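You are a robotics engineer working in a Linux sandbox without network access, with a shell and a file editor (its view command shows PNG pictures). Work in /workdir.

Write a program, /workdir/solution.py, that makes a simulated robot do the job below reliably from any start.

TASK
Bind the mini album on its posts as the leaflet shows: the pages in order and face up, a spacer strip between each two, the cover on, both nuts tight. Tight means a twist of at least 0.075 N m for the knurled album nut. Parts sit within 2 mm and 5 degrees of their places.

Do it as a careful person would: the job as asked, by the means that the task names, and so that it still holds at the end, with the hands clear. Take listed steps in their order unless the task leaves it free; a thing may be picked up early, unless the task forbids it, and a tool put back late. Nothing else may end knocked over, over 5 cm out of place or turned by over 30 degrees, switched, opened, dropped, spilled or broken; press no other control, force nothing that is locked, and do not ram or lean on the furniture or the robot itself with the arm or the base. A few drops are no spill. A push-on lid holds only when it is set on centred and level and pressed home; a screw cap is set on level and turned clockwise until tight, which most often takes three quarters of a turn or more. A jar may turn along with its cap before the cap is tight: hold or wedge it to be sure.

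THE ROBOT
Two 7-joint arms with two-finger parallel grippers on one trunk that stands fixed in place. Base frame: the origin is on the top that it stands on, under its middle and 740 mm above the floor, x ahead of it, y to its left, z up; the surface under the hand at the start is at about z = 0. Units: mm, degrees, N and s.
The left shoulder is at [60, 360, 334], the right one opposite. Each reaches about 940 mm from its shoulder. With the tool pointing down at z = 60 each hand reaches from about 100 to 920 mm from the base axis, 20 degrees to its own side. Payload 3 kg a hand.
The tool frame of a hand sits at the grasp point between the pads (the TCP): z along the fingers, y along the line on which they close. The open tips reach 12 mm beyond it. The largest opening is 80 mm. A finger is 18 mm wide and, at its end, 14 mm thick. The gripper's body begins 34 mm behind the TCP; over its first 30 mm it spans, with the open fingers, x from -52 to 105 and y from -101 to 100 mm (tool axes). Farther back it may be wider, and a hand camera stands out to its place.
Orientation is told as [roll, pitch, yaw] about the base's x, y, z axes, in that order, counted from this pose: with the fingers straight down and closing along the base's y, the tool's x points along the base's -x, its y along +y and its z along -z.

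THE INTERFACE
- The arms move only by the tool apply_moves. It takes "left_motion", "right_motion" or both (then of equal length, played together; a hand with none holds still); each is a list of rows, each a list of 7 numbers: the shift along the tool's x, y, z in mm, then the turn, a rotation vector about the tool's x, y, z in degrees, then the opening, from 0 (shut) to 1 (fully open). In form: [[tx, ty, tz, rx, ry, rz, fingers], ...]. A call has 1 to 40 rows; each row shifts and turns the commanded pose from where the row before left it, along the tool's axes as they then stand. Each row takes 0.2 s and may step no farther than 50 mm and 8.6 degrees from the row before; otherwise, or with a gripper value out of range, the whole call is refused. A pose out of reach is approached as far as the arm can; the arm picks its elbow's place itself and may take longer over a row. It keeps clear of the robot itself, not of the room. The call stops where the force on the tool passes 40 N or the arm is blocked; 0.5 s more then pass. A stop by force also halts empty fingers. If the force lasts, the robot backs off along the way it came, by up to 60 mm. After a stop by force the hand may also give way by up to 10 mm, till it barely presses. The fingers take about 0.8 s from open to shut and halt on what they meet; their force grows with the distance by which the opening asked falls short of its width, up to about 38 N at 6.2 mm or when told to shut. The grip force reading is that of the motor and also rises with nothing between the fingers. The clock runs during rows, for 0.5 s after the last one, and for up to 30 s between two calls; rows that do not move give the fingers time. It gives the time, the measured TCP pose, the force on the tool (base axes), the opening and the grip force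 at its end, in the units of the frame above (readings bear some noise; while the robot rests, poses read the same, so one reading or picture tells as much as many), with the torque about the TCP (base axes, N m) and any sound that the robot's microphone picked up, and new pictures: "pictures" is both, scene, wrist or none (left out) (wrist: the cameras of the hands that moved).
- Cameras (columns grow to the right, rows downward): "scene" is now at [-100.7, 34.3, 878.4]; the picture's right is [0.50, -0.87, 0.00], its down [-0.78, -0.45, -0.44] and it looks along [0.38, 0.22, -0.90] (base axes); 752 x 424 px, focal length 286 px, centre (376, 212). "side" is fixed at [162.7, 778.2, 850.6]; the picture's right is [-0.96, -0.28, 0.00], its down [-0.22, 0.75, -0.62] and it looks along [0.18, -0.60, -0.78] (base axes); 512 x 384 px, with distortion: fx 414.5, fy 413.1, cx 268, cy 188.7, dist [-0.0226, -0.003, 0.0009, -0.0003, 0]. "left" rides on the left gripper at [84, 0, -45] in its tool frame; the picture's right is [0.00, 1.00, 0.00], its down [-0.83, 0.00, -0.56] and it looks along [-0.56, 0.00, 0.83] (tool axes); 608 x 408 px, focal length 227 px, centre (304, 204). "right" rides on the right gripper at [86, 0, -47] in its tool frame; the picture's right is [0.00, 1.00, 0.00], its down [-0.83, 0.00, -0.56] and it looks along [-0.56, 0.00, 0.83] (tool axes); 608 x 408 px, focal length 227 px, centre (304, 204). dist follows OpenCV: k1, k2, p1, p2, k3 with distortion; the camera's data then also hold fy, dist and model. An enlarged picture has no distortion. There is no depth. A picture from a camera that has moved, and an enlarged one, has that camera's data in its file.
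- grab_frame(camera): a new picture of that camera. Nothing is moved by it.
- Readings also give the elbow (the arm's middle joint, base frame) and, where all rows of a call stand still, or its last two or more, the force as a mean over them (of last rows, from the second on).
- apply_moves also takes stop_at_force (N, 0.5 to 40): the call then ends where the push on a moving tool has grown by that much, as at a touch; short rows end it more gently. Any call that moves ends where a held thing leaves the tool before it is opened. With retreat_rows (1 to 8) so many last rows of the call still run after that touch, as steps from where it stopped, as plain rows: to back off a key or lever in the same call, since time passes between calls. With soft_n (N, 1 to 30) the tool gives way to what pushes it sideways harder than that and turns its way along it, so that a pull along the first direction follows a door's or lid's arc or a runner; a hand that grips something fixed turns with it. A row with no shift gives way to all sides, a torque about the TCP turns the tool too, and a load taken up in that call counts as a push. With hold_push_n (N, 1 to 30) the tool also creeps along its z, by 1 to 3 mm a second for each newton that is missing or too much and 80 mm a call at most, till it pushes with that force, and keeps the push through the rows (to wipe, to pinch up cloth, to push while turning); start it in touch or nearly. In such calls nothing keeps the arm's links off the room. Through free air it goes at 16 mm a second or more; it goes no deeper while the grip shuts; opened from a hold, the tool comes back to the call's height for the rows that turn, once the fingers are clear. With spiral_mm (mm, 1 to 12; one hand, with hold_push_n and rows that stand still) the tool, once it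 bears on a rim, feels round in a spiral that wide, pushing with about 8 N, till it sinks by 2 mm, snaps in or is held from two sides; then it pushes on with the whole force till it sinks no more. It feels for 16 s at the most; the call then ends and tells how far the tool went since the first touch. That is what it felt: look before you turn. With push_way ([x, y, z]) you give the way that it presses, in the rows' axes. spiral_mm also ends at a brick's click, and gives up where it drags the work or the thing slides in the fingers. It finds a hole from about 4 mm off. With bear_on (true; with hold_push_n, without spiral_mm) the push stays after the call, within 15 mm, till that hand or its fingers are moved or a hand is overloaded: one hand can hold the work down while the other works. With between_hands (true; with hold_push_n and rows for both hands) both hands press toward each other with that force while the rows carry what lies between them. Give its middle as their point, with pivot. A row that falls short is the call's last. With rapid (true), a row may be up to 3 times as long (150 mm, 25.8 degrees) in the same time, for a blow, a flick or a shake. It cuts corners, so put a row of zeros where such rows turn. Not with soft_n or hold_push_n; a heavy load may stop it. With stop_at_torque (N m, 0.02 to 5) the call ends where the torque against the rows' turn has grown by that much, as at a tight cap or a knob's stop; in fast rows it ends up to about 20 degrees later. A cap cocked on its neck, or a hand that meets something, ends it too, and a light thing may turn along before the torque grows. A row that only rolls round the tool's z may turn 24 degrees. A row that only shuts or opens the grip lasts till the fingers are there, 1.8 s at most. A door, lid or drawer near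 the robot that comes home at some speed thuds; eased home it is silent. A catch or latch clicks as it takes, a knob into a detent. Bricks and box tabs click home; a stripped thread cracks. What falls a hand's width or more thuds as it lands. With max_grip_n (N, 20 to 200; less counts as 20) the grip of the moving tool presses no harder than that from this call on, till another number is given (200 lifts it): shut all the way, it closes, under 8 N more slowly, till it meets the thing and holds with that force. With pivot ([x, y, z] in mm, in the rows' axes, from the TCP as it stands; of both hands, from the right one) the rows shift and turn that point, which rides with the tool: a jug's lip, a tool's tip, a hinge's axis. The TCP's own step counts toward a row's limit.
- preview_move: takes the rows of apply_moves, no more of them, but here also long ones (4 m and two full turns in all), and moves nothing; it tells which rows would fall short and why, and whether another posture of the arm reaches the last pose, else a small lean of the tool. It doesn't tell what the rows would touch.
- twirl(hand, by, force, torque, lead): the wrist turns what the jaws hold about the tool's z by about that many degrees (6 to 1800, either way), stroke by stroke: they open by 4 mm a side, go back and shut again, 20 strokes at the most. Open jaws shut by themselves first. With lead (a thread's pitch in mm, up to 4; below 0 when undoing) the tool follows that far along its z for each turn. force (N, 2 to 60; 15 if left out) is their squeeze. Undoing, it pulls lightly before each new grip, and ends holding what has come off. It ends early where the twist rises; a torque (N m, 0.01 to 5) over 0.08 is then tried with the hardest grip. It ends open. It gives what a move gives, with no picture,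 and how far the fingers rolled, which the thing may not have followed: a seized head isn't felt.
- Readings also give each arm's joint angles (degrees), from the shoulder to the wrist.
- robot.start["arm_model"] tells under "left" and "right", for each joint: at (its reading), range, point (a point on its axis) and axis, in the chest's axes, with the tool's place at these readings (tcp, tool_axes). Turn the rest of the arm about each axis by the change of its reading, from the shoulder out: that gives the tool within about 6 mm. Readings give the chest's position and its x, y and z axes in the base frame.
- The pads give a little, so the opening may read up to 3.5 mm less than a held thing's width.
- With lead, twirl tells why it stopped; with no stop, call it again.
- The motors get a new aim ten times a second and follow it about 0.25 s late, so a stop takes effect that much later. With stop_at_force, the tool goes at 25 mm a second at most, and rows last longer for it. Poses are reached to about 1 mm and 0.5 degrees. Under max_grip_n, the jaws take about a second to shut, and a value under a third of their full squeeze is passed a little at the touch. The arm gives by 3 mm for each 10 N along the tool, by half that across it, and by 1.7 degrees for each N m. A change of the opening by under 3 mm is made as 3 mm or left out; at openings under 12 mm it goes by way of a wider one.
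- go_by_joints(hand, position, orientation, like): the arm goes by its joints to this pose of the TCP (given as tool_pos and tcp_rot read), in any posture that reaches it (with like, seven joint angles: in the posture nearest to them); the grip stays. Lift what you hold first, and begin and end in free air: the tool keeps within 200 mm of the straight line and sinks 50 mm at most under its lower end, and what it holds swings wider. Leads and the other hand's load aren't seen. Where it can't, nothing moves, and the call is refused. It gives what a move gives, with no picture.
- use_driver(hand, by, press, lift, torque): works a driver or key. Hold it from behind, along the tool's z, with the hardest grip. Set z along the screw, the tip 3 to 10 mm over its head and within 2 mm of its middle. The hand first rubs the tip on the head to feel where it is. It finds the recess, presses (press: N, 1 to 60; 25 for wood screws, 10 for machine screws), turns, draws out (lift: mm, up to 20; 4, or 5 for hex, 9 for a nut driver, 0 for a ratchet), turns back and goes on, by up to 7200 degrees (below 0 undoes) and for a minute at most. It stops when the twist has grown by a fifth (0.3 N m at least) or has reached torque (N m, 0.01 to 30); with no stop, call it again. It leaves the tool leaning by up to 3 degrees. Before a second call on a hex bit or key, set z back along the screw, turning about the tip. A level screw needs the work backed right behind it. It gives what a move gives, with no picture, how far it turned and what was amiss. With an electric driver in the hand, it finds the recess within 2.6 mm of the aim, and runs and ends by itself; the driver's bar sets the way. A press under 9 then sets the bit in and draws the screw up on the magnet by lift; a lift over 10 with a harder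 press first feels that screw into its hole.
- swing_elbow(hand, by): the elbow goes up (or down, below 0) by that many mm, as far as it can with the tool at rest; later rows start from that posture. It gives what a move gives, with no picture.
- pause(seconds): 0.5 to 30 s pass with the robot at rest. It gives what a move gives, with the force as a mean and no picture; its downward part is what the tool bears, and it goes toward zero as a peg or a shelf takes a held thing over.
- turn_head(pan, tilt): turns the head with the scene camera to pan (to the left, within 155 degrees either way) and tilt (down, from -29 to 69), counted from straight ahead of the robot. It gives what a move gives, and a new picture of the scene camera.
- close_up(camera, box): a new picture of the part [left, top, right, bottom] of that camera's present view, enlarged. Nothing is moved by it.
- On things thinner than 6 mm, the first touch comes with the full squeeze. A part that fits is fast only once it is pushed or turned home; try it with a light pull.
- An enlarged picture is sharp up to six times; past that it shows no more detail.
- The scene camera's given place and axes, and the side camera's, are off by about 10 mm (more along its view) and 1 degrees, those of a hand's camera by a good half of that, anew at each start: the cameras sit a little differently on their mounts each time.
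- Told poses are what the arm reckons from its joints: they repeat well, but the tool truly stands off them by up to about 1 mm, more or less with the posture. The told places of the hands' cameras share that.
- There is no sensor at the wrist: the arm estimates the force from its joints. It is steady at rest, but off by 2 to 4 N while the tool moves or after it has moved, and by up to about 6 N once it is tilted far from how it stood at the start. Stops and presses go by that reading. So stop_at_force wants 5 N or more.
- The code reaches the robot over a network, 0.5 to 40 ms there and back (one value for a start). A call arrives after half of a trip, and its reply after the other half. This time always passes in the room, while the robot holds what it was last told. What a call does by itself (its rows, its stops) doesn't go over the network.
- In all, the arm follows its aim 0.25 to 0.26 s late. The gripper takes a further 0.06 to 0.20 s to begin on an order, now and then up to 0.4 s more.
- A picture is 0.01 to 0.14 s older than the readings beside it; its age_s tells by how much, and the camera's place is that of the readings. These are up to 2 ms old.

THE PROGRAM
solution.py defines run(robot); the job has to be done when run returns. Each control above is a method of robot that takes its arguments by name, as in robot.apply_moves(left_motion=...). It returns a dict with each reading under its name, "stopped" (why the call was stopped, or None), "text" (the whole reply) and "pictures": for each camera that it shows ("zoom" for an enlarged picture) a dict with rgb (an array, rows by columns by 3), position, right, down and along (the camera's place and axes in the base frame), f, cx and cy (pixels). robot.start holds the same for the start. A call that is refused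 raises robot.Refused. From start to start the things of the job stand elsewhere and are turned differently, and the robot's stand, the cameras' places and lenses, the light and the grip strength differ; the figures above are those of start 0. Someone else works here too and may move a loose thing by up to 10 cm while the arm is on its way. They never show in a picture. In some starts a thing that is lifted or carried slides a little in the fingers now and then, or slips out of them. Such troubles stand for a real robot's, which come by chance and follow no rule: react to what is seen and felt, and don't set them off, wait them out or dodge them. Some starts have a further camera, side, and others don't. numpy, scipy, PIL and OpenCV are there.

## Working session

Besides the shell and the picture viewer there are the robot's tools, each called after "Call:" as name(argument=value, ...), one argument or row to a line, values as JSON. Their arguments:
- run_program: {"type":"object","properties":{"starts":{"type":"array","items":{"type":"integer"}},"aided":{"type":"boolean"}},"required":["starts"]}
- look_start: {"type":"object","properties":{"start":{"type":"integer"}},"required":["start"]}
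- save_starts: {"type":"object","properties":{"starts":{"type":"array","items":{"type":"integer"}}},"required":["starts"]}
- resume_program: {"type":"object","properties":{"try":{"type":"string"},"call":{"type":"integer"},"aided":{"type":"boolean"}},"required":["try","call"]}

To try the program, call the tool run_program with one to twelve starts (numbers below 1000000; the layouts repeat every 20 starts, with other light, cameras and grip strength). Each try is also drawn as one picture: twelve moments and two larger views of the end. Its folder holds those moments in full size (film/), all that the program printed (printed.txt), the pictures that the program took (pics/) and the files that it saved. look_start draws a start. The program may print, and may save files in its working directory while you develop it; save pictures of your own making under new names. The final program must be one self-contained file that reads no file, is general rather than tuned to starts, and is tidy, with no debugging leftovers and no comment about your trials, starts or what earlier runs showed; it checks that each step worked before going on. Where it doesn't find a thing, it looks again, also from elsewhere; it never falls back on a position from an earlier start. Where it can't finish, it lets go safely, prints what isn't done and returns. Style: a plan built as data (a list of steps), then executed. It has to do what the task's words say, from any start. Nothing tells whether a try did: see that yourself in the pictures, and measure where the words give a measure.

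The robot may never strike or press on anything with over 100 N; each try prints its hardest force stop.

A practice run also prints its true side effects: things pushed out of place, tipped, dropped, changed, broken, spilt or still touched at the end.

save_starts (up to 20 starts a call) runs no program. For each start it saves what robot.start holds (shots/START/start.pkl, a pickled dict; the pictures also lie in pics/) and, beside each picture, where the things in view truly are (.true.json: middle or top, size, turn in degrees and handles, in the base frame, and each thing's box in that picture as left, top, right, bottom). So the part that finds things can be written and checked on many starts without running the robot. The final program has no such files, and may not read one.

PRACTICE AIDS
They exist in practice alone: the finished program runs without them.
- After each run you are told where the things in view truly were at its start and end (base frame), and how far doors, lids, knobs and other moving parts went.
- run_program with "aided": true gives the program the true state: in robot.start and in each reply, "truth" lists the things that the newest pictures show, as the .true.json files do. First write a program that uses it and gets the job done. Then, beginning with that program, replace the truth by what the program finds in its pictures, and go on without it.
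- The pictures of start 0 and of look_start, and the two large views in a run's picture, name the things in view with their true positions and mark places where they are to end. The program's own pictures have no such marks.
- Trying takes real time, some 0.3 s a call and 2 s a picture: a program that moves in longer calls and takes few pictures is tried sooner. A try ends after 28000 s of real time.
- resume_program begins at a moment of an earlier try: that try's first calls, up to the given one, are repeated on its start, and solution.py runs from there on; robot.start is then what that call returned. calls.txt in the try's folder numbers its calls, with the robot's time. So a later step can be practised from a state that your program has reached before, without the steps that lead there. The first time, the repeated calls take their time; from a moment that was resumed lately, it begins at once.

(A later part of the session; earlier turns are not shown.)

```bash
cd /workdir && grep -n -v "    view\|drawn\|  gap" runs/053_start41012/log.txt | cut -c1-220 | sed -n 30,190p
```

```text
41:  seen purple: [341.1 357.0 20.4] h0.1 t0.7
42:  seen cover: [425.3 -20.4 18.7] h-0.4 t0.5 | [281.3 170.1 16.1] h0.8 t6.0
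43:  seen spacer: [336.3 514.3 17.6] h-90.5 t1.0 | [335.0 -174.1 20.2] h-90.1 t2.2 | [336.3 463.2 18.8] h-90.6 t1.1 | [335.2 -124.3 20.2] h-90.1 t2.4
44:  seen nut: [398.0 140.6 12.1] h-0.0 t0.3 | [381.6 210.5 13.1] h0.0 t0.3
45:Step 5: calibrate the left camera   [95s]
46:  t 67 6
47:    by joints right [329.1 -619.8 300.4] h-45.1 t0.0 [-44.0, -28.7, 0.0, 152.3, 0.0, 56.4, 1.1] None
49:    by joints left [410.2 -110.2 280.0] h-44.8 t0.4 [53.6, 9.4, -0.4, 114.5, 0.5, 55.9, 8.1] None
50:    by joints left [329.3 620.2 299.5] h45.2 t0.1 [-43.9, -28.5, -0.1, 152.2, -0.1, 56.5, 1.3] None
54:    by joints left [409.7 -109.9 279.5] h-44.9 t0.1 [56.2, 9.5, -3.0, 114.4, 0.7, 56.2, 7.9] None
55:    by joints left [329.5 620.1 299.8] h45.0 t0.2 [-43.7, -28.7, -0.3, 152.3, -0.3, 56.2, 1.2] None
58:    by joints left [410.5 -110.0 279.4] h-45.2 t0.2 [54.0, 9.4, -0.7, 114.6, 0.1, 55.8, 8.1] None
59:    by joints left [329.6 620.1 300.4] h45.1 t0.0 [-43.7, -28.6, -0.3, 152.2, -0.2, 56.4, 1.2] None
61:  mount [  3.6    1.14 -17.47   0.06  -1.39   5.46] page [339.3 359.0 17.8] h-5.7 t0.8 miss [1.26 1.32 3.66 2.04 1.45 1.23 1.21] doubt 0.21
62:    by joints left [329.6 619.5 299.9] h45.0 t0.1 [-43.5, -28.7, -0.4, 152.3, -0.2, 56.3, 1.2] None
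64:    by joints left [410.1 -110.0 279.8] h-45.2 t0.3 [54.5, 9.4, -1.3, 114.6, 0.4, 55.9, 7.8] None
65:    by joints left [329.2 620.1 299.4] h44.6 t0.1 [-43.6, -28.7, -0.5, 152.4, -0.1, 56.2, 0.7] None
69:    by joints left [329.5 620.1 300.2] h45.0 t0.2 [-43.6, -28.7, -0.4, 152.3, -0.2, 56.1, 1.2] None
71:    by joints left [409.8 -110.4 279.9] h-45.0 t0.1 [53.9, 9.5, -0.5, 114.4, 0.2, 56.2, 8.2] None
72:    by joints left [329.4 620.1 299.8] h45.0 t0.3 [-43.6, -28.8, -0.4, 152.5, -0.1, 56.1, 1.1] None
74:    by joints left [410.1 -109.6 279.9] h-45.0 t0.3 [54.7, 9.4, -1.5, 114.5, 0.6, 56.1, 7.9] None
75:    by joints left [329.5 619.7 299.8] h45.1 t0.2 [-43.9, -28.7, -0.1, 152.4, 0.2, 56.3, 1.0] None
77:  mount [  0.29   0.79 -18.44   0.19  -0.04   0.1 ] page [339.0 358.9 16.6] h-0.3 t0.1 miss [0.17 0.05 0.17 0.12 0.13 0.23 0.2 ] doubt 0.20
78:Step 6: find the posts   [270s]
79:  t 82 257
80:    by joints left [410.0 -110.1 279.7] h-45.0 t0.2 [54.9, 9.5, -1.7, 114.2, 0.4, 56.4, 8.1] None
81:    by joints left [329.6 620.1 299.6] h45.3 t0.1 [-43.9, -28.6, -0.1, 152.3, 0.1, 56.3, 1.3] None
82:    by joints right [410.6 109.9 280.0] h44.9 t0.1 [54.0, 9.5, -0.7, 114.3, 0.2, 56.3, 8.2] None
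85:  back [280.5 169.7 10.9] h-0.1 t0.0 posts [299.0 170.0 10.9] h-0.1 t0.0 s 0.87
87:Step 7: put on page 1   [289s]
88:  t 282 272
89:  choice ('right', True, 0.0, 7.5, 0.0, 90.0, 0.0) [56.1, 28.5, 6.7, 117.1, -5.5, 34.6, -24.4]
91:  look blue [340.3 -20.3 17.1] h-0.1 t0.1  TRUE [340.0, -20.0, 18.0] y-90.0 t0 z[14.0, 21.0]
92:  choice ('right', True, 0.0, 7.5, 0.0, 90.0, 0.0) [44.2, 11.1, 5.8, 148.5, -3.8, 20.8, -35.9]
94:  close blue [340.3 -20.2 17.1] h-0.2 t0.3 s 0.99  TRUE [340.0, -20.0, 18.0] y-90.0 t0 z[14.0, 21.0]
96:  grip overlap 4.7 width 52.9 hand [340.7 -20.4 24.4] h89.6 t0.3
97:  INJECT drop blue at 37 of 259
100:  fell to [336.0 -14.2 17.9] h-0.3 t1.8  TRUE [336.0, -13.0, 18.0] y-90.0 t0 z[14.0, 21.0]
103:  top blue s 0.84 off [ 0.07 -0.34 -2.48] tilt 0.2  TRUE [336.0, -13.0, 18.0] y-90.0 t0 z[14.0, 21.0]
105:  Trying again: INJ blue   [316s]
106:  choice ('right', True, 0.0, 7.5, 0.0, 90.0, 0.0) [52.7, 29.3, 10.1, 117.2, -8.8, 34.1, -21.0]
108:  look blue [336.4 -13.7 17.3] h-0.4 t0.2  TRUE [336.0, -13.0, 18.0] y-90.0 t0 z[14.0, 21.0]
109:  choice ('right', True, 0.0, 7.5, 0.0, 90.0, 0.0) [39.8, 11.8, 10.5, 148.1, -6.1, 20.3, -34.0]
111:  close blue [336.3 -13.7 17.4] h-0.3 t0.2 s 1.00  TRUE [336.0, -13.0, 18.0] y-90.0 t0 z[14.0, 21.0]
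113:  grip overlap 4.3 width 52.9 hand [336.3 -13.6 25.1] h89.8 t0.0
116:  held blue s 0.89 change [ 0.36  0.33 -2.62 -0.16 -0.11 -0.18] at [281.5 170.6 64.0] h-0.4 t0.1  TRUE [281.0, 171.0, 65.0] y-90.0 t0 z[61.0, 69.0]
124:  held blue s 0.83 change [-0.06 -0.26 -0.45  0.02 -0.02 -0.07] at [279.5 169.6 51.2] h0.2 t0.3  TRUE [279.0, 170.0, 52.0] y-90.0 t0 z[48.0, 56.0]
126:  engaged [[-0.8, -40.3, 37.2], [-1.1, 39.7, 37.2]] F [0.1, -1.7, 0.3]
127:    stopped right [280.6 169.9 24.6] h90.0 t0.1 w 52.9: stopped in row 13 (right hand): the force on the tool changed by as much as was asked; the commanded pose now 
128:  lowered gap 0.1 F [-1.2, 0.7, 1.8]
131:  top blue s 0.96 off [ 0.82 -0.28  0.08] tilt 0.0  TRUE [281.0, 170.0, 15.0] y-90.0 t0 z[11.0, 18.0]
133:  posts [299.6 170.0 10.9] h-0.1 t0.0 s 0.84  TRUE [280.0, 170.0, 30.0] y-90.0 t0 z[6.0, 53.0]
134:Step 8: put on spacer 1   [367s]
135:  t 346 272
136:    by joints right [329.6 -619.6 299.7] h-44.8 t0.2 [-43.8, -28.6, -0.1, 152.2, 0.2, 56.4, 0.8] None
137:  choice ('left', False, 0.0, 5.0, 0.0, 90.0, 0.0) [-43.9, -28.6, -0.1, 152.3, 0.1, 56.3, 1.3]
139:  look spacer [334.1 514.3 18.5] h-90.3 t0.4  TRUE [335.0, 515.0, 16.0] y0.0 t0 z[14.0, 18.0]
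140:  choice ('left', False, 0.0, 5.0, 0.0, 90.0, 0.0) [-28.3, -1.8, -1.1, 170.5, -1.0, 11.5, -28.8]
142:  close spacer [334.5 514.1 17.3] h-90.3 t0.2 s 0.98  TRUE [335.0, 515.0, 16.0] y0.0 t0 z[14.0, 18.0]
144:  grip overlap 7.0 width 16.2 hand [334.6 514.5 22.3] h-0.4 t0.4
145:  INJECT drop spacer at 261 of 613
148:  fell to [408.5 311.1 21.6] h-54.3 t1.5  TRUE [409.0, 312.0, 19.0] y36.0 t0 z[17.0, 21.0]
149:  Trying again: INJ spacer   [397s]
150:    by joints left [329.3 620.6 299.9] h45.0 t0.0 [-43.7, -28.6, -0.3, 152.2, -0.2, 56.4, 1.1] None
151:    by joints right [410.0 110.7 280.0] h45.1 t0.2 [51.5, 9.6, 1.9, 114.1, -0.4, 56.5, 8.5] None
152:  choice ('right', True, 0.0, 6.5, 0.0, 90.0, 0.0) [51.5, 9.6, 1.9, 114.1, -0.4, 56.5, 8.5]
154:  look spacer [409.5 311.5 21.9] h-54.1 t0.4  TRUE [409.0, 312.0, 19.0] y36.0 t0 z[17.0, 21.0]
155:  choice ('right', True, -9.0, 6.5, 0.0, 90.0, 0.0) [62.8, 54.4, -0.3, 70.7, 0.3, 54.5, 26.8]
157:  look spacer [409.4 311.4 22.1] h-54.1 t0.3  TRUE [409.0, 312.0, 19.0] y36.0 t0 z[17.0, 21.0]
159:  close spacer [409.5 311.5 21.8] h-54.1 t0.2 s 1.00  TRUE [409.0, 312.0, 19.0] y36.0 t0 z[17.0, 21.0]
161:  grip overlap 4.7 width 15.7 hand [403.1 306.5 29.0] h35.6 t0.4
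162:  INJECT drop spacer at 184 of 269
165:  fell to [285.9 250.6 20.2] h-0.0 t3.2  TRUE [285.0, 252.0, 18.0] y90.0 t2 z[14.0, 22.0]
168:  top spacer s 0.62 off [ 0.06 -0.15 -2.66] tilt 2.1  TRUE [285.0, 252.0, 18.0] y90.0 t2 z[14.0, 22.0]
170:  Trying again: INJ spacer   [453s]
171:  choice ('right', True, 0.0, 6.5, 0.0, 90.0, 0.0) [52.6, 29.1, 10.1, 117.5, -8.9, 33.9, -20.8]
173:  look spacer [285.8 251.4 20.5] h-0.4 t1.7  TRUE [285.0, 252.0, 18.0] y90.0 t2 z[14.0, 22.0]
174:  choice ('right', True, 0.0, 6.5, 0.0, 90.0, 0.0) [60.0, 36.3, 10.1, 106.0, -8.2, 35.7, -15.5]
176:  close spacer [285.8 251.4 20.0] h-0.4 t1.9 s 0.98  TRUE [285.0, 252.0, 18.0] y90.0 t2 z[14.0, 22.0]
178:  grip overlap 6.2 width 16.2 hand [285.9 251.1 26.0] h89.7 t0.4
181:  held spacer s 0.94 change [ 0.34 -0.    0.28  1.53  0.22 -0.05] at [299.1 170.0 67.6] h-0.4 t1.2  TRUE [299.0, 170.0, 65.0] y90.0 t1 z[62.0, 69.0]
189:  held spacer s 0.94 change [ 0.07  0.07  0.49  0.04 -0.08 -0.08] at [299.7 169.8 52.4] h0.2 t0.2  TRUE [299.0, 170.0, 50.0] y90.0 t0 z[48.0, 53.0]
191:  engaged [[0.3, -40.2, 37.4], [-0.1, 39.8, 37.6]] F [-0.9, 0.8, -0.2]
192:    stopped right [299.6 170.1 54.2] h90.3 t0.9 w 16.2: stopped in row 4 (right hand): the force on the tool changed by as much as was asked; the commanded pose now l
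193:  lowered gap 30.7 F [1.6, -1.4, 0.0]
194:  wiggled [299.6 169.4 32.7] h90.2 t1.1 ', tilt: [10.5, 63.5]'
195:    stopped right [299.7 169.2 30.5] h90.0 t1.1 w 16.2: stopped in row 3 (right hand): the force on the tool changed by as much as was asked; the commanded pose now l
196:  lowered gap 7.0 F [0.3, -2.0, 1.7]
197:  wiggled [299.4 169.8 30.5] h90.3 t0.8 ', tilt: [10.5, 63.5]'
198:    stopped right [299.3 170.1 30.5] h90.3 t1.0 w 16.2: stopped in row 2 (right hand): the force on the tool changed by as much as was asked; the commanded pose now l
199:  lowered gap 7.0 F [-2.2, 1.2, 0.3]
202:  top spacer s 0.90 off [-0.54 -0.48  0.33] tilt 0.1  TRUE [298.0, 170.0, 16.0] y90.0 t0 z[14.0, 18.0]
204:  posts [299.1 170.1 10.9] h-0.2 t0.0 s 0.80  TRUE [280.0, 170.0, 30.0] y-90.0 t0 z[6.0, 53.0]
205:Step 9: put on page 2   [529s]
206:  t 468 384
207:    by joints right [329.5 -620.3 300.6] h-44.9 t0.2 [-43.9, -28.6, -0.1, 152.2, 0.2, 56.4, 0.8] None
208:  choice ('left', False, 50.0, 6.0, 30.0, 90.0, 0.0) [-43.7, -28.6, -0.3, 152.2, -0.2, 56.4, 1.1]
210:  look pink [253.3 359.1 16.8] h-0.2 t0.1  TRUE [255.0, 360.0, 18.0] y-90.0 t0 z[14.0, 21.0]
211:  choice ('left', False, 50.0, 6.0, 30.0, 90.0, 0.0) [-96.4, -73.6, 91.9, 173.7, 89.9, 103.6, 0.2]
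213:  close pink [253.4 359.1 16.6] h-0.2 t0.3 s 1.00  TRUE [255.0, 360.0, 18.0] y-90.0 t0 z[14.0, 21.0]
215:  grip overlap 8.1 width 53.2 hand [253.7 409.0 21.9] h89.6 t29.9
216:  INJECT drop pink at 118 of 562
217:    by joints left [410.4 -110.1 280.1] h-45.0 t0.1 [55.0, 9.4, -1.8, 114.5, 0.2, 56.0, 8.2] None
218:    by joints left [329.7 620.0 300.2] h44.9 t0.1 [-43.8, -28.7, -0.1, 152.3, -0.1, 56.3, 1.0] None
221:  fell to [339.7 332.0 20.2] h-1.2 t2.3  TRUE [341.0, 333.0, 21.0] y-91.0 t0 z[17.0, 24.0]
222:  Trying again: INJ pink   [582s]
223:    by joints left [329.4 620.1 300.0] h45.0 t0.0 [-44.2, -28.5, 0.2, 152.2, 0.1, 56.4, 1.0] None
224:    by joints right [410.0 110.4 280.4] h45.0 t0.2 [51.0, 9.4, 2.5, 114.3, -0.7, 56.3, 8.9] None
225:  choice ('right', True, 0.0, 7.5, 0.0, 90.0, 0.0) [51.0, 9.4, 2.5, 114.3, -0.7, 56.3, 8.9]
227:  look pink [341.7 332.6 20.5] h-1.0 t0.2  TRUE [341.0, 333.0, 21.0] y-91.0 t0 z[17.0, 24.0]
228:  choice ('right', True, 0.0, 7.5, 0.0, 90.0, 0.0) [62.4, 52.7, 7.8, 74.6, -7.7, 52.9, -17.0]
230:  close pink [341.6 332.7 20.1] h-1.0 t0.2 s 0.99  TRUE [341.0, 333.0, 21.0] y-91.0 t0 z[17.0, 24.0]
232:  grip overlap 4.5 width 53.2 hand [341.8 333.0 27.6] h88.9 t0.1
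235:  held pink s 0.98 change [ 0.21  0.05 -0.04 -0.03  0.15  0.06] at [280.5 170.8 66.9] h-0.0 t0.2  TRUE [280.0, 171.0, 68.0] y-90.0 t0 z[64.0, 71.0]
239:    stopped right [280.8 171.2 66.4] h89.9 t0.1 w 53.2: stopped in row 2 (right hand): the force on the tool changed by as much as was asked; the commanded pose now l
242:  held pink s 0.99 change [ 0.2  -0.36 -0.06  0.86 -0.33 -0.02] at [281.1 170.5 58.8] h-0.1 t0.9  TRUE [281.0, 171.0, 59.0] y-90.0 t1 z[55.0, 64.0]
244:  engaged [[0.6, -39.6, 44.4], [0.4, 40.4, 45.6]] F [-0.1, -0.9, 0.0]
247:  held pink s 0.96 change [ 0.01 -0.09  0.28  0.01 -0.02  0.09] at [281.0 170.0 73.3] h-0.1 t0.9  TRUE [280.0, 170.0, 74.0] y-90.0 t1 z[69.0, 78.0]
253:  held pink s 0.96 change [-0.41  0.33 -0.29  1.92 -0.49 -0.02] at [281.1 170.5 57.3] h-0.3 t2.4  TRUE [281.0, 171.0, 58.0] y-90.0 t2 z[51.0, 64.0]
255:  engaged [[0.4, -39.5, 42.1], [0.6, 40.4, 45.2]] F [0.1, -3.0, 6.7]
258:  held pink s 0.97 change [-0.19 -0.29 -0.1   0.18 -0.07 -0.03] at [279.6 170.5 68.3] h-0.1 t1.9  TRUE [279.0, 171.0, 69.0] y-90.0 t2 z[63.0, 75.0]
262:    stopped right [280.3 171.5 64.6] h89.8 t2.5 w 53.2: stopped in row 2 (right hand): the force on the tool changed by as much as was asked; the commanded pose now l
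265:  held pink s 0.98 change [ 0.31 -0.06  0.44  1.76 -0.06  0.02] at [280.9 170.5 57.6] h-0.2 t2.1  TRUE [280.0, 171.0, 58.0] y-90.0 t2 z[52.0, 64.0]
267:  engaged [[0.2, -39.5, 42.4], [0.3, 40.5, 45.3]] F [-1.5, -0.4, 0.7]
268:  Trying again: the pink's holes did not find the posts   [662s]
271:  held pink s 0.99 change [-0.08  0.09 -0.04 -0.07 -0.1  -0.02] at [340.5 -19.8 41.2] h0.1 t0.2  TRUE [340.0, -19.0, 42.0] y-90.0 t0 z[38.0, 45.0]
273:    stopped right [340.0 -18.4 27.2] h90.0 t5.2 w 53.2: stopped in row 5 (right hand): the force on the tool changed by as much as was asked; the commanded pose now l
274:    stopped right [340.2 -18.4 27.0] h90.2 t5.0 w 53.2: stopped in row 2 (right hand): the force on the tool changed by as much as was asked; the commanded pose now l
277:  again 2 s 0.90 moved [ 0.  -0.1 -0.1  0.  -0.   0.1]
278:  posts [299.2 170.7 10.9] h-0.0 t0.0 s 0.81  TRUE [280.0, 171.0, 30.0] y-90.0 t0 z[6.0, 53.0]
279:  choice ('right', True, 0.0, 7.5, 0.0, 90.0, 0.0) [44.6, 30.2, 18.2, 117.0, -16.1, 35.2, -15.9]
281:  look pink [340.5 -21.0 20.1] h-0.3 t0.2  TRUE [340.0, -20.0, 21.0] y-90.0 t0 z[17.0, 24.0]
282:  choice ('right', True, 0.0, 7.5, 0.0, 90.0, 0.0) [28.5, 12.3, 19.9, 148.1, -11.3, 20.7, -31.7]
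284:  close pink [340.6 -20.9 20.2] h-0.3 t0.4 s 0.96  TRUE [340.0, -20.0, 21.0] y-90.0 t0 z[17.0, 24.0]
286:  grip overlap 4.6 width 53.2 hand [340.7 -20.7 27.7] h89.8 t0.3
289:  held pink s 0.98 change [ 0.41  0.7   0.78 -0.08  0.03 -0.02] at [281.8 172.0 66.2] h-0.2 t0.1  TRUE [281.0, 172.0, 67.0] y-90.0 t0 z[63.0, 70.0]
293:    stopped right [280.9 170.1 65.5] h90.0 t0.5 w 53.2: stopped in row 2 (right hand): the force on the tool changed by as much as was asked; the commanded pose now l
296:  held pink s 0.99 change [0.1  0.36 0.34 0.62 0.11 0.  ] at [281.2 170.9 58.4] h-0.0 t1.1  TRUE [281.0, 171.0, 59.0] y-90.0 t1 z[54.0, 64.0]
298:  engaged [[0.6, -39.7, 43.7], [0.6, 40.3, 45.3]] F [-2.2, -0.4, 0.6]
301:  held pink s 0.98 change [ 0.18  0.14  0.71  0.09  0.04 -0.03] at [281.3 170.0 72.5] h-0.0 t1.0  TRUE [281.0, 170.0, 73.0] y-90.0 t1 z[68.0, 78.0]
305:    stopped right [281.4 170.4 65.6] h89.8 t0.9 w 53.2: stopped in row 2 (right hand): the force on the tool changed by as much as was asked; the commanded pose now l
308:  held pink s 0.98 change [-0.97 -0.33  0.13  0.46  0.06  0.42] at [280.9 170.4 58.4] h0.2 t0.8  TRUE [280.0, 171.0, 59.0] y-90.0 t1 z[55.0, 64.0]
310:  engaged [[0.4, -40.1, 44.1], [0.1, 39.8, 45.2]] F [-1.3, -1.7, -0.3]
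313:  held pink s 0.97 change [-0.52 -0.11 -0.14 -0.03  0.02  0.13] at [280.8 170.5 72.3] h0.2 t0.8  TRUE [281.0, 171.0, 73.0] y-90.0 t1 z[68.0, 77.0]
317:    stopped right [280.1 170.3 65.7] h89.9 t1.9 w 53.2: stopped in row 2 (right hand): the force on the tool changed by as much as was asked; the commanded pose now l
320:  held pink s 0.99 change [ 0.14  0.36  0.23  1.14 -0.24  0.1 ] at [280.4 170.6 58.5] h-0.1 t1.5  TRUE [280.0, 171.0, 59.0] y-90.0 t2 z[54.0, 65.0]
322:  engaged [[-0.3, -40.0, 43.7], [-0.2, 40.0, 45.8]] F [-0.8, -2.2, -0.8]
323:  Trying again: the pink's holes did not find the posts   [752s]
326:  held pink s 0.99 change [ 0.08 -0.18  0.33 -0.03 -0.08  0.1 ] at [340.9 -20.9 41.0] h0.1 t0.1  TRUE [341.0, -20.0, 42.0] y-90.0 t0 z[38.0, 45.0]
328:    stopped right [339.9 -19.4 27.1] h90.2 t3.5 w 53.2: stopped in row 5 (right hand): the force on the tool changed by as much as was asked; the commanded pose now l
329:    stopped right [339.9 -19.2 26.4] h90.2 t3.5 w 53.2: stopped in row 2 (right hand): the force on the tool changed by as much as was asked; the commanded pose now l
332:  again 2 s 0.89 moved [ 0.1 -0.9  0.6 -0.1 -0.  -0.1]
333:  posts [299.4 170.2 10.9] h-0.1 t0.0 s 0.80  TRUE [280.0, 171.0, 30.0] y-90.0 t0 z[6.0, 53.0]
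334:  choice ('right', True, 0.0, 7.5, 0.0, 90.0, 0.0) [43.1, 30.7, 19.7, 116.6, -17.3, 35.5, -15.2]
336:  look pink [340.5 -19.8 18.9] h0.1 t2.0  TRUE [340.0, -19.0, 19.0] y-90.0 t2 z[13.0, 25.0]
337:  choice ('right', True, 0.0, 7.5, 0.0, 90.0, 0.0) [26.9, 12.4, 21.3, 148.4, -12.9, 20.2, -30.4]
339:  close pink [340.4 -19.8 19.2] h0.0 t2.0 s 0.98  TRUE [340.0, -19.0, 19.0] y-90.0 t2 z[13.0, 25.0]
341:  grip overlap 4.6 width 53.2 hand [340.0 -20.0 26.6] h89.8 t0.4
342:  INJECT drop pink at 120 of 256
345:  fell to [275.3 43.5 38.2] h-0.3 t12.8  TRUE [275.0, 44.0, 39.0] y-90.0 t13 z[21.0, 56.0]
348:  top pink s 0.56 off [1.02 3.48 4.69] tilt 3.9  TRUE [275.0, 44.0, 39.0] y-90.0 t13 z[21.0, 56.0]
```

```bash
cd /workdir && grep -n -v "    view\|drawn\|  gap\|by joints" runs/053_start41012/log.txt | cut -c1-200 | sed -n '/^348:/,$p' | awk 'NR<=110'
```

```text
348:  top pink s 0.56 off [1.02 3.48 4.69] tilt 3.9  TRUE [275.0, 44.0, 39.0] y-90.0 t13 z[21.0, 56.0]
350:  Trying again: INJ pink   [807s]
352:  choice ('left', False, 0.0, 6.0, 0.0, 90.0, 0.0) [-44.2, -28.5, 0.2, 152.2, 0.1, 56.4, 1.0]
354:  look pink [273.5 43.1 37.7] h-0.5 t12.5  TRUE [275.0, 44.0, 39.0] y-90.0 t13 z[21.0, 56.0]
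355:  choice ('left', False, 0.0, 6.0, 0.0, 90.0, 0.0) [-32.4, -45.2, 99.9, 148.1, 52.4, 51.2, 112.2]
357:  close pink [273.4 42.7 37.5] h-0.4 t12.7 s 0.99  TRUE [275.0, 44.0, 39.0] y-90.0 t13 z[21.0, 56.0]
359:  grip overlap 5.6 width 52.9 hand [273.5 41.4 43.6] h89.2 t13.0
362:  held pink s 0.99 change [-1.62  0.05 -0.64 -0.03  0.15  0.21] at [339.7 -20.5 40.4] h0.2 t0.5  TRUE [341.0, -19.0, 42.0] y-89.0 t0 z[38.0, 46.0]
364:    stopped left [341.0 -20.9 23.2] h90.0 t0.4 w 52.9: stopped in row 6 (left hand): the force on the tool changed by as much as was asked; the commanded pose now li
368:  choice ('right', True, 0.0, 7.5, 0.0, 90.0, 0.0) [53.0, 9.6, 0.3, 114.1, -0.3, 56.4, 8.6]
370:  look pink [342.2 -20.1 17.3] h0.3 t0.2  TRUE [342.0, -20.0, 18.0] y-90.0 t0 z[14.0, 21.0]
371:  choice ('right', True, 0.0, 7.5, 0.0, 90.0, 0.0) [50.1, 11.8, 0.4, 148.6, 0.4, 19.6, -40.0]
373:  close pink [342.2 -20.0 17.2] h0.3 t0.2 s 1.00  TRUE [342.0, -20.0, 18.0] y-90.0 t0 z[14.0, 21.0]
375:  grip overlap 3.7 width 52.9 hand [343.0 -20.0 25.6] h90.1 t0.4
376:    stopped right [269.5 51.8 74.1] h89.8 t0.2 w 10.4: stopped in row 6 (right hand): the held thing left the tool; the commanded pose is now the measured one
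377:  LOST pink at [269.5 51.7 65.7] h-0.2 t0.4 t 718.0
380:  fell to [291.9 28.2 33.9] h-1.6 t12.4  TRUE [291.0, 29.0, 34.0] y-91.0 t13 z[17.0, 52.0]
383:  top pink s 0.45 off [-0.12  0.12 -2.85] tilt 2.7  TRUE [291.0, 29.0, 34.0] y-91.0 t13 z[17.0, 52.0]
385:  Trying again: the pink slipped out of the fingers   [883s]
387:  choice ('left', False, 0.0, 6.0, 0.0, 90.0, 0.0) [-43.7, -28.6, -0.3, 152.2, 0.0, 56.4, 1.2]
389:  look pink [289.9 27.8 33.0] h-1.7 t12.5  TRUE [291.0, 29.0, 34.0] y-91.0 t13 z[17.0, 52.0]
392:  choice ('left', False, 0.0, 11.0, 0.0, 0.0, 1.0) [-43.9, -28.7, -0.1, 152.4, -0.1, 56.0, 1.1]
394:  look pink [290.2 28.0 33.1] h-1.8 t12.7  TRUE [291.0, 29.0, 34.0] y-91.0 t13 z[17.0, 52.0]
396:  close pink [290.4 28.1 32.8] h-1.9 t12.4 s 0.69  TRUE [291.0, 29.0, 34.0] y-91.0 t13 z[17.0, 52.0]
398:  grip overlap 3.5 width 27.7 hand [285.0 25.6 45.2] h-2.0 t12.5
401:  held pink s 0.79 change [-0.35 -0.48 -0.38  0.2   0.4   0.02] at [340.7 -21.2 41.9] h0.0 t0.3  TRUE [342.0, -20.0, 43.0] y-90.0 t0 z[40.0, 47.0]
403:    stopped left [334.4 -19.6 29.2] h-0.1 t0.4 w 27.7: stopped in row 7 (left hand): the force on the tool changed by as much as was asked; the commanded pose now li
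406:  choice ('right', True, 0.0, 7.5, 0.0, 90.0, 0.0) [51.6, 9.4, 1.7, 114.5, -0.3, 56.0, 8.4]
408:  look pink [341.8 -19.6 17.4] h0.1 t0.1  TRUE [341.0, -19.0, 18.0] y-90.0 t0 z[14.0, 21.0]
409:  choice ('right', True, 0.0, 7.5, 0.0, 90.0, 0.0) [50.4, 11.7, 0.1, 148.7, 0.1, 19.7, -39.3]
411:  close pink [341.9 -19.5 17.3] h0.1 t0.3 s 1.00  TRUE [341.0, -19.0, 18.0] y-90.0 t0 z[14.0, 21.0]
413:  grip overlap 4.6 width 52.9 hand [342.0 -19.0 24.7] h89.8 t0.4
414:    stopped right [265.5 78.9 73.4] h90.1 t0.2 w 0.0: stopped in row 9 (right hand): the held thing left the tool; the commanded pose is now the measured one
415:  LOST pink at [265.5 78.4 66.0] h0.1 t0.3 t 811.7
418:  fell to [257.5 60.4 23.8] h6.3 t1.1  TRUE [257.0, 61.0, 24.0] y-84.0 t1 z[20.0, 28.0]
421:  top pink s 0.55 off [-0.15 -0.41 -2.32] tilt 0.8  TRUE [257.0, 61.0, 24.0] y-84.0 t1 z[20.0, 28.0]
423:  Trying again: the pink slipped out of the fingers   [978s]
424:  choice ('right', True, 0.0, 7.5, 0.0, 90.0, 0.0) [58.3, 28.9, 4.6, 117.1, -4.2, 34.1, -24.1]
426:  look pink [257.5 60.4 23.4] h6.1 t1.3  TRUE [257.0, 61.0, 24.0] y-84.0 t1 z[20.0, 28.0]
427:  choice ('right', True, 0.0, 7.5, 0.0, 90.0, 0.0) [56.4, 13.3, 7.7, 144.1, -4.7, 22.8, -27.9]
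429:  close pink [257.5 60.5 23.3] h6.1 t1.3 s 0.99  TRUE [257.0, 61.0, 24.0] y-84.0 t1 z[20.0, 28.0]
431:    stopped right [257.7 61.1 32.6] h96.1 t0.2 w 67.8: stopped in row 5 (right hand): the force on the tool changed by as much as was asked; the commanded pose now l
432:  grip overlap 2.7 width 52.9 hand [257.9 60.6 32.7] h96.1 t0.2
435:  held pink s 0.98 change [ 0.3  -0.59  0.24  0.43 -0.36 -0.23] at [281.2 170.3 65.9] h-0.4 t0.6  TRUE [281.0, 171.0, 67.0] y-90.0 t1 z[62.0, 71.0]
443:  held pink s 0.90 change [ 0.14 -0.   -0.09  0.02  0.   -0.07] at [281.1 170.1 51.9] h0.1 t0.1  TRUE [281.0, 170.0, 52.0] y-90.0 t0 z[49.0, 56.0]
445:  engaged [[0.3, -40.1, 38.0], [-0.0, 39.9, 38.0]] F [-0.5, -1.6, 1.6]
446:    stopped right [280.9 170.7 32.2] h89.7 t0.7 w 52.9: stopped in row 11 (right hand): the force on the tool changed by as much as was asked; the commanded pose now 
447:  lowered gap 1.9 F [-0.8, 1.2, -0.4]
450:  top pink s 0.95 off [-0.31  0.08  2.55] tilt 3.5  TRUE [280.0, 171.0, 23.0] y-90.0 t4 z[16.0, 30.0]
452:  posts [299.4 170.3 10.9] h-0.1 t0.0 s 0.82  TRUE [280.0, 171.0, 30.0] y-90.0 t0 z[6.0, 53.0]
453:    stopped right [305.8 171.5 35.4] h90.1 t0.1 w 0.0: stopped in row 13 (right hand): the force on the tool changed by as much as was asked; the commanded pose now 
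456:  top pink s 0.95 off [-0.17 -0.31  2.8 ] tilt 3.6  TRUE [280.0, 170.0, 23.0] y-90.0 t4 z[16.0, 30.0]
458:  posts [299.5 170.3 10.9] h-0.2 t0.0 s 0.82  TRUE [280.0, 171.0, 30.0] y-90.0 t0 z[6.0, 53.0]
459:    stopped right [306.1 171.2 35.5] h90.0 t0.2 w 0.0: stopped in row 13 (right hand): the force on the tool changed by as much as was asked; the commanded pose now 
462:  top pink s 0.96 off [-0.16 -0.39  2.74] tilt 3.5  TRUE [280.0, 170.0, 23.0] y-90.0 t4 z[16.0, 30.0]
464:  posts [299.7 170.2 10.9] h-0.1 t0.0 s 0.87  TRUE [280.0, 171.0, 30.0] y-90.0 t0 z[6.0, 53.0]
465:Step 10: put on spacer 2   [1047s]
466:  t 881 795
467:  choice ('right', True, 0.0, 6.5, 0.0, 90.0, 0.0) [52.9, 29.4, 10.0, 117.0, -8.8, 34.4, -20.8]
469:  look spacer [335.4 -175.1 18.8] h-90.2 t0.6  TRUE [335.0, -175.0, 16.0] y0.0 t0 z[14.0, 18.0]
470:  choice ('right', True, 0.0, 6.5, 0.0, 90.0, 0.0) [42.4, -0.8, -8.5, 167.7, 0.2, 13.3, 33.8]
472:  close spacer [335.4 -175.1 18.3] h-90.2 t0.3 s 0.98  TRUE [335.0, -175.0, 16.0] y0.0 t0 z[14.0, 18.0]
474:  grip overlap 5.4 width 15.7 hand [335.5 -174.9 24.9] h-0.1 t0.1
475:  INJECT drop spacer at 27 of 389
478:  fell to [336.3 -173.0 19.4] h-89.1 t2.2  TRUE [335.0, -173.0, 16.0] y1.0 t0 z[14.0, 18.0]
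481:  top spacer s 0.71 off [-0.3  -0.32 -1.48] tilt 2.9  TRUE [299.0, 170.0, 16.0] y89.0 t0 z[14.0, 18.0]
483:  Trying again: INJ spacer   [1077s]
484:  choice ('right', True, 0.0, 6.5, 0.0, 90.0, 0.0) [63.2, 28.6, -0.2, 117.3, -0.3, 34.0, -26.6]
486:  look spacer [335.5 -172.9 18.8] h-89.1 t0.5  TRUE [335.0, -173.0, 16.0] y1.0 t0 z[14.0, 18.0]
487:  choice ('right', True, 0.0, 6.5, 0.0, 90.0, 0.0) [55.6, -0.3, -21.4, 167.7, 0.9, 12.3, 32.6]
489:  close spacer [335.5 -172.9 18.7] h-89.1 t0.4 s 0.98  TRUE [335.0, -173.0, 16.0] y1.0 t0 z[14.0, 18.0]
491:  grip overlap 5.3 width 15.7 hand [334.7 -173.0 25.4] h0.8 t0.2
492:  INJECT drop spacer at 350 of 384
495:  fell to [283.0 147.4 31.0] h0.3 t4.8  TRUE [283.0, 148.0, 29.0] y90.0 t3 z[24.0, 34.0]
498:  top spacer s 0.70 off [ 0.96 -1.03  6.27] tilt 2.1  TRUE [299.0, 170.0, 16.0] y89.0 t0 z[14.0, 18.0]
500:  Trying again: INJ spacer   [1117s]
501:  choice ('right', True, 0.0, 6.5, 0.0, 90.0, 0.0) [64.6, 28.8, -1.8, 117.2, 1.3, 34.2, -28.0]
503:  look spacer [283.2 147.8 31.8] h0.0 t4.1  TRUE [283.0, 148.0, 29.0] y90.0 t3 z[24.0, 34.0]
504:  choice ('right', True, 0.0, 6.5, 0.0, 90.0, 0.0) [65.5, 22.2, 0.6, 128.6, 2.8, 26.2, -26.4]
506:  close spacer [283.2 147.7 31.3] h0.0 t2.3 s 0.98  TRUE [283.0, 148.0, 29.0] y90.0 t3 z[24.0, 34.0]
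508:  grip overlap 5.0 width 15.7 hand [283.7 147.7 38.2] h90.0 t0.1
511:  held spacer s 0.90 change [ 0.09  0.01  0.33  2.33 -0.82 -0.15] at [299.7 170.4 66.6] h-0.1 t2.8  TRUE [299.0, 171.0, 64.0] y90.0 t3 z[59.0, 69.0]
519:  held spacer s 0.83 change [ 0.04  0.06  0.23  0.14  0.01 -0.13] at [299.8 170.1 51.7] h-0.2 t0.3  TRUE [299.0, 171.0, 49.0] y90.0 t0 z[47.0, 52.0]
521:  engaged [[0.1, -40.1, 36.6], [0.2, 39.9, 37.0]] F [0.8, 0.1, 2.1]
522:    stopped right [299.4 170.3 39.0] h90.0 t2.6 w 15.7: stopped in row 9 (right hand): the force on the tool changed by as much as was asked; the commanded pose now l
523:  lowered gap 7.2 F [1.5, -1.5, 1.9]
524:  wiggled [299.4 170.6 38.8] h90.3 t2.4 ', tilt: [10.5, 63.5]'
525:    stopped right [299.4 170.5 38.9] h90.3 t2.5 w 15.7: stopped in row 3 (right hand): the force on the tool changed by as much as was asked; the commanded pose now l
526:  lowered gap 7.1 F [1.1, -1.8, -0.1]
527:  wiggled [299.5 170.4 38.8] h89.9 t2.6 ', tilt: [10.5, 63.5]'
528:    stopped right [299.4 170.4 38.9] h89.9 t2.7 w 15.7: stopped in row 3 (right hand): the force on the tool changed by as much as was asked; the commanded pose now l
529:  lowered gap 7.1 F [0.0, -1.3, 1.7]
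532:  top spacer s 0.82 off [-0.87  0.09  2.9 ] tilt 3.6  TRUE [298.0, 171.0, 26.0] y90.0 t4 z[21.0, 30.0]
534:  posts [298.7 170.3 10.9] h-0.1 t0.0 s 0.82  TRUE [280.0, 171.0, 30.0] y-90.0 t0 z[6.0, 53.0]
535:    stopped right [304.2 170.4 39.6] h89.9 t0.1 w 0.0: stopped in row 12 (right hand): the force on the tool changed by as much as was asked; the commanded pose now 
538:  top spacer s 0.86 off [-0.18  0.06  2.89] tilt 3.6  TRUE [298.0, 171.0, 26.0] y90.0 t4 z[21.0, 30.0]
540:  posts [298.7 170.3 10.9] h-0.1 t0.0 s 0.80  TRUE [280.0, 171.0, 30.0] y-90.0 t0 z[6.0, 53.0]
541:    stopped right [304.2 170.1 39.5] h90.0 t0.1 w 0.0: stopped in row 12 (right hand): the force on the tool changed by as much as was asked; the commanded pose now 
544:  top spacer s 0.89 off [-0.77 -0.28  2.71] tilt 2.6  TRUE [298.0, 171.0, 25.0] y90.0 t2 z[21.0, 30.0]
546:  posts [298.5 170.2 10.9] h-0.1 t0.0 s 0.78  TRUE [280.0, 171.0, 30.0] y-90.0 t0 z[6.0, 53.0]
547:Step 11: put on page 3   [1249s]
548:  t 1017 795
549:  choice ('right', True, -15.0, 7.5, 0.0, 90.0, 0.0) [63.0, 28.7, 0.0, 117.3, 0.0, 34.1, -26.6]
551:  look green [426.4 360.7 17.4] h-1.4 t0.1  TRUE [426.0, 361.0, 18.0] y-91.0 t0 z[14.0, 21.0]
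552:  choice ('right', True, -15.0, 7.5, 0.0, 90.0, 0.0) [62.8, 67.2, -0.6, 47.8, 0.2, 65.1, -27.2]
554:  close green [426.4 360.8 17.3] h-1.4 t0.2 s 1.00  TRUE [426.0, 361.0, 18.0] y-91.0 t0 z[14.0, 21.0]
556:  grip overlap 4.9 width 52.9 hand [426.7 345.5 24.6] h88.5 t0.2
557:  INJECT drop green at 133 of 331
560:  fell to [326.2 314.0 17.2] h1.1 t7.3  TRUE [326.0, 315.0, 17.0] y-89.0 t7 z[6.0, 29.0]
563:  top green s 0.60 off [ 0.41 -1.13  2.86] tilt 1.2  TRUE [326.0, 315.0, 17.0] y-89.0 t7 z[6.0, 29.0]
```

```bash
cd /workdir && grep -n -v "    view\|drawn\|  gap\|by joints" runs/053_start41012/log.txt | cut -c1-200 | sed -n '/^563:/,$p' | awk 'NR<=100'
```

```text
563:  top green s 0.60 off [ 0.41 -1.13  2.86] tilt 1.2  TRUE [326.0, 315.0, 17.0] y-89.0 t7 z[6.0, 29.0]
565:  Trying again: INJ green   [1274s]
566:  choice ('right', True, 15.0, 7.5, 0.0, 90.0, 0.0) [63.8, 28.7, -0.8, 117.6, 1.1, 33.4, -27.7]
568:  look green [326.4 314.3 17.0] h1.0 t7.0  TRUE [326.0, 315.0, 17.0] y-89.0 t7 z[6.0, 29.0]
569:  choice ('right', True, 15.0, 7.5, 0.0, 90.0, 0.0) [67.4, 47.5, 1.6, 85.9, -0.2, 39.7, -22.4]
571:  close green [326.4 314.3 17.0] h0.9 t7.0 s 0.96  TRUE [326.0, 315.0, 17.0] y-89.0 t7 z[6.0, 29.0]
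573:  grip overlap 3.5 width 52.9 hand [326.5 328.1 27.2] h90.8 t7.4
576:  held green s 0.92 change [ 0.45 -0.7  -0.39 -0.03 -0.33 -0.58] at [280.8 169.5 66.3] h-0.4 t0.4  TRUE [280.0, 170.0, 67.0] y-90.0 t0 z[63.0, 71.0]
584:  held green s 0.92 change [-0.16 -0.02  0.22 -0.1  -0.01  0.  ] at [280.2 170.9 52.0] h-0.6 t0.1  TRUE [280.0, 171.0, 53.0] y-90.0 t0 z[49.0, 56.0]
586:  engaged [[-0.0, -39.5, 38.2], [0.6, 40.5, 38.1]] F [0.1, -1.3, -0.3]
587:    stopped right [280.3 186.2 55.7] h90.0 t0.4 w 52.9: stopped in row 4 (right hand): the force on the tool changed by as much as was asked; the commanded pose now l
588:  lowered gap 19.2 F [0.5, -0.7, 0.4]
589:  wiggled [280.5 186.3 55.6] h90.4 t0.6 ', tilt: [10.5, 63.5]'
590:    stopped right [280.4 186.1 55.4] h90.3 t0.8 w 52.9: stopped in row 3 (right hand): the force on the tool changed by as much as was asked; the commanded pose now l
591:  lowered gap 18.9 F [-0.1, 0.5, 0.3]
592:  wiggled [280.4 185.9 45.6] h90.3 t0.7 ', tilt: [10.5, 63.5]'
593:    stopped right [279.1 185.9 39.0] h90.4 t0.4 w 52.9: stopped in row 4 (right hand): the force on the tool changed by as much as was asked; the commanded pose now l
594:  lowered gap 2.5 F [-1.0, -1.2, 2.5]
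597:  top green s 0.93 off [-0.29  0.4   2.84] tilt 3.7  TRUE [279.0, 171.0, 30.0] y-90.0 t4 z[23.0, 37.0]
599:  posts [298.4 170.2 10.9] h-0.1 t0.0 s 0.85  TRUE [279.0, 170.0, 30.0] y-90.0 t0 z[6.0, 53.0]
600:    stopped right [305.0 171.4 42.4] h90.2 t0.1 w 0.0: stopped in row 11 (right hand): the force on the tool changed by as much as was asked; the commanded pose now 
603:  top green s 0.94 off [-0.47 -0.01  2.53] tilt 2.8  TRUE [279.0, 170.0, 30.0] y-90.0 t3 z[24.0, 37.0]
605:  posts [298.4 170.3 10.9] h-0.1 t0.0 s 0.88  TRUE [279.0, 171.0, 30.0] y-90.0 t0 z[6.0, 53.0]
606:    stopped right [304.9 171.2 42.4] h90.2 t0.0 w 0.0: stopped in row 11 (right hand): the force on the tool changed by as much as was asked; the commanded pose now 
609:  top green s 0.93 off [-0.37 -0.06  2.65] tilt 2.8  TRUE [279.0, 171.0, 31.0] y-90.0 t3 z[24.0, 37.0]
611:  posts [298.4 170.2 10.9] h-0.1 t0.0 s 0.86  TRUE [279.0, 171.0, 30.0] y-90.0 t0 z[6.0, 53.0]
612:Step 12: put on spacer 3   [1365s]
613:  t 1110 795
615:  choice ('left', False, 0.0, 5.0, 0.0, 90.0, 0.0) [-43.6, -28.5, -0.3, 152.1, -0.1, 56.5, 1.0]
617:  look spacer [333.8 464.3 18.5] h-90.3 t0.3  TRUE [335.0, 465.0, 16.0] y0.0 t0 z[14.0, 18.0]
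618:  choice ('left', False, 0.0, 5.0, 0.0, 90.0, 0.0) [-56.7, -5.8, 42.6, 173.6, 20.0, 11.7, -34.3]
620:  close spacer [334.0 464.1 17.9] h-90.3 t0.5 s 0.99  TRUE [335.0, 465.0, 16.0] y0.0 t0 z[14.0, 18.0]
622:  grip overlap 7.6 width 16.2 hand [334.4 464.0 23.4] h-0.4 t0.1
623:  INJECT drop spacer at 438 of 570
628:  fell to [360.0 85.7 16.0] h-17.5 t11.2  TRUE [362.0, 87.0, 14.0] y73.0 t25 z[6.0, 23.0]
629:  Trying again: INJ spacer   [1402s]
632:  choice ('right', True, 0.0, 6.5, 0.0, 90.0, 0.0) [55.9, 9.6, -2.7, 114.0, 0.5, 56.5, 8.2]
634:  look spacer [362.0 87.6 16.6] h-17.4 t23.3  TRUE [362.0, 87.0, 14.0] y73.0 t25 z[6.0, 23.0]
636:  choice ('left', False, 0.0, 5.0, 0.0, 90.0, 0.0) [-45.2, -28.5, 1.2, 152.1, 0.6, 56.5, 0.4]
638:  look spacer [360.5 86.8 15.4] h-17.5 t22.0  TRUE [362.0, 87.0, 14.0] y73.0 t25 z[6.0, 23.0]
640:  close spacer [360.1 86.0 16.1] h-17.6 t23.2 s 0.85  TRUE [362.0, 87.0, 14.0] y73.0 t25 z[6.0, 23.0]
642:  grip overlap 5.9 width 15.7 hand [360.2 85.5 18.8] h72.5 t2.1
645:  held spacer s 0.97 change [ -1.77   0.     2.38  -1.27 -25.23   0.1 ] at [338.6 -21.1 44.7] h-0.6 t25.2  TRUE [341.0, -19.0, 43.0] y90.0 t25 z[36.0, 49.0]
647:    stopped left [341.3 -20.7 25.2] h90.1 t0.2 w 15.7: stopped in row 7 (left hand): the force on the tool changed by as much as was asked; the commanded pose now li
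651:  choice ('right', True, 0.0, 6.5, 0.0, 90.0, 0.0) [54.4, 9.6, -1.1, 114.2, 0.2, 56.4, 8.4]
653:  look spacer [343.4 -19.7 18.8] h0.1 t1.1  TRUE [343.0, -19.0, 16.0] y90.0 t0 z[14.0, 18.0]
654:  choice ('right', True, 0.0, 6.5, 0.0, 90.0, 0.0) [47.7, 11.0, 2.5, 148.8, -1.4, 20.2, -38.5]
656:  close spacer [343.4 -19.6 18.3] h0.1 t1.4 s 0.99  TRUE [343.0, -19.0, 16.0] y90.0 t0 z[14.0, 18.0]
658:  grip overlap 6.1 width 15.7 hand [343.0 -19.6 25.1] h89.6 t0.0
661:  held spacer s 0.99 change [ 0.39 -0.27  0.21 -0.11 -0.09 -0.23] at [297.6 170.1 67.1] h-0.1 t0.4  TRUE [297.0, 170.0, 65.0] y90.0 t0 z[63.0, 67.0]
669:  held spacer s 0.88 change [-0.32 -0.34 -0.09 -0.1  -0.18 -0.06] at [298.7 169.9 53.0] h-0.2 t0.3  TRUE [298.0, 171.0, 51.0] y90.0 t0 z[48.0, 53.0]
671:  engaged [[0.3, -40.3, 37.9], [0.4, 39.7, 38.2]] F [-0.7, 1.6, 2.4]
672:    stopped right [298.4 170.8 46.1] h90.1 t0.6 w 15.7: stopped in row 8 (right hand): the force on the tool changed by as much as was asked; the commanded pose now l
673:  lowered gap 7.5 F [-0.8, -1.1, 0.4]
674:  wiggled [298.6 171.0 45.7] h90.1 t0.4 ', tilt: [10.5, 63.5]'
675:    stopped right [298.6 171.0 45.9] h90.1 t0.2 w 15.7: stopped in row 3 (right hand): the force on the tool changed by as much as was asked; the commanded pose now l
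676:  lowered gap 7.3 F [1.4, -2.2, 1.6]
677:  wiggled [298.6 170.8 45.7] h90.1 t0.3 ', tilt: [10.5, 63.5]'
678:    stopped right [298.6 171.0 46.0] h90.2 t0.3 w 15.7: stopped in row 3 (right hand): the force on the tool changed by as much as was asked; the commanded pose now l
679:  lowered gap 7.4 F [-1.6, 0.1, 2.5]
682:  top spacer s 0.89 off [-0.14  0.53  2.9 ] tilt 4.0  TRUE [298.0, 171.0, 33.0] y90.0 t4 z[28.0, 37.0]
684:  posts [298.5 170.5 10.9] h-0.1 t0.0 s 0.78  TRUE [279.0, 171.0, 30.0] y-90.0 t0 z[6.0, 53.0]
685:    stopped right [304.8 171.1 46.7] h89.8 t0.1 w 0.0: stopped in row 10 (right hand): the force on the tool changed by as much as was asked; the commanded pose now 
688:  top spacer s 0.91 off [-0.51  0.2   2.96] tilt 3.3  TRUE [298.0, 171.0, 33.0] y90.0 t3 z[28.0, 37.0]
690:  posts [298.4 170.4 10.9] h-0.2 t0.0 s 0.84  TRUE [279.0, 171.0, 30.0] y-90.0 t0 z[6.0, 53.0]
691:    stopped right [304.1 171.1 46.7] h89.9 t0.1 w 0.0: stopped in row 10 (right hand): the force on the tool changed by as much as was asked; the commanded pose now 
694:  top spacer s 0.91 off [-0.4   0.47  2.49] tilt 2.3  TRUE [298.0, 171.0, 32.0] y90.0 t2 z[28.0, 37.0]
696:  posts [298.5 170.7 10.9] h-0.1 t0.0 s 0.85  TRUE [279.0, 171.0, 30.0] y-90.0 t0 z[6.0, 53.0]
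697:Step 13: put on page 4   [1564s]
698:  t 1283 1214
699:  choice ('right', True, 0.0, 7.5, 0.0, 90.0, 0.0) [56.4, 28.9, 6.4, 117.3, -5.5, 33.9, -23.3]
701:  look yellow [255.0 -21.0 17.3] h-0.0 t0.1  TRUE [255.0, -20.0, 18.0] y-90.0 t0 z[14.0, 21.0]
702:  choice ('right', True, 0.0, 7.5, 0.0, 90.0, 0.0) [50.6, 6.1, 8.9, 157.1, -2.9, 17.0, -27.3]
704:  close yellow [255.1 -20.9 17.2] h-0.0 t0.3 s 0.77  TRUE [255.0, -20.0, 18.0] y-90.0 t0 z[14.0, 21.0]
706:  grip overlap 4.9 width 52.9 hand [254.6 -21.1 24.4] h90.0 t0.4
709:  held yellow s 0.87 change [ 1.29  0.58  0.42  0.26 -0.35  0.14] at [280.2 171.8 65.9] h0.1 t0.4  TRUE [280.0, 172.0, 67.0] y-90.0 t0 z[63.0, 71.0]
717:  held yellow s 0.88 change [-0.09  0.01  0.08 -0.14 -0.08  0.03] at [280.3 170.4 51.8] h-0.2 t0.1  TRUE [280.0, 171.0, 53.0] y-90.0 t0 z[49.0, 56.0]
719:  engaged [[0.2, -40.4, 38.0], [0.3, 39.6, 37.9]] F [-1.3, -0.3, -0.1]
720:  lowered gap -0.6 F [0.1, 0.7, -0.5]
723:  top yellow s 0.33 off [ 1.42 -1.85 17.83] tilt 9.3  TRUE [279.0, 171.0, 23.0] y-91.0 t11 z[14.0, 32.0]
727:  top yellow s 0.27 off [-0.41 -0.2  23.28] tilt 13.8  TRUE [279.0, 171.0, 23.0] y-90.0 t11 z[14.0, 31.0]
731:  top yellow s 0.32 off [ 0.64 -1.67 -1.75] tilt 3.6  TRUE [279.0, 171.0, 23.0] y-91.0 t11 z[14.0, 31.0]
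735:  top yellow s 0.31 off [1.62 0.32 5.21] tilt 7.0  TRUE [279.0, 171.0, 23.0] y-91.0 t11 z[14.0, 31.0]
737:Stopped: the yellow does not lie flat on the stack   [1676s]
738:Not done: put on page 4; put on spacer 4; put on page 5; put on the cover; screw the first nut tight; screw the second nut tight; make sure the first nut is still tight; clear the hands   [1676s]
```

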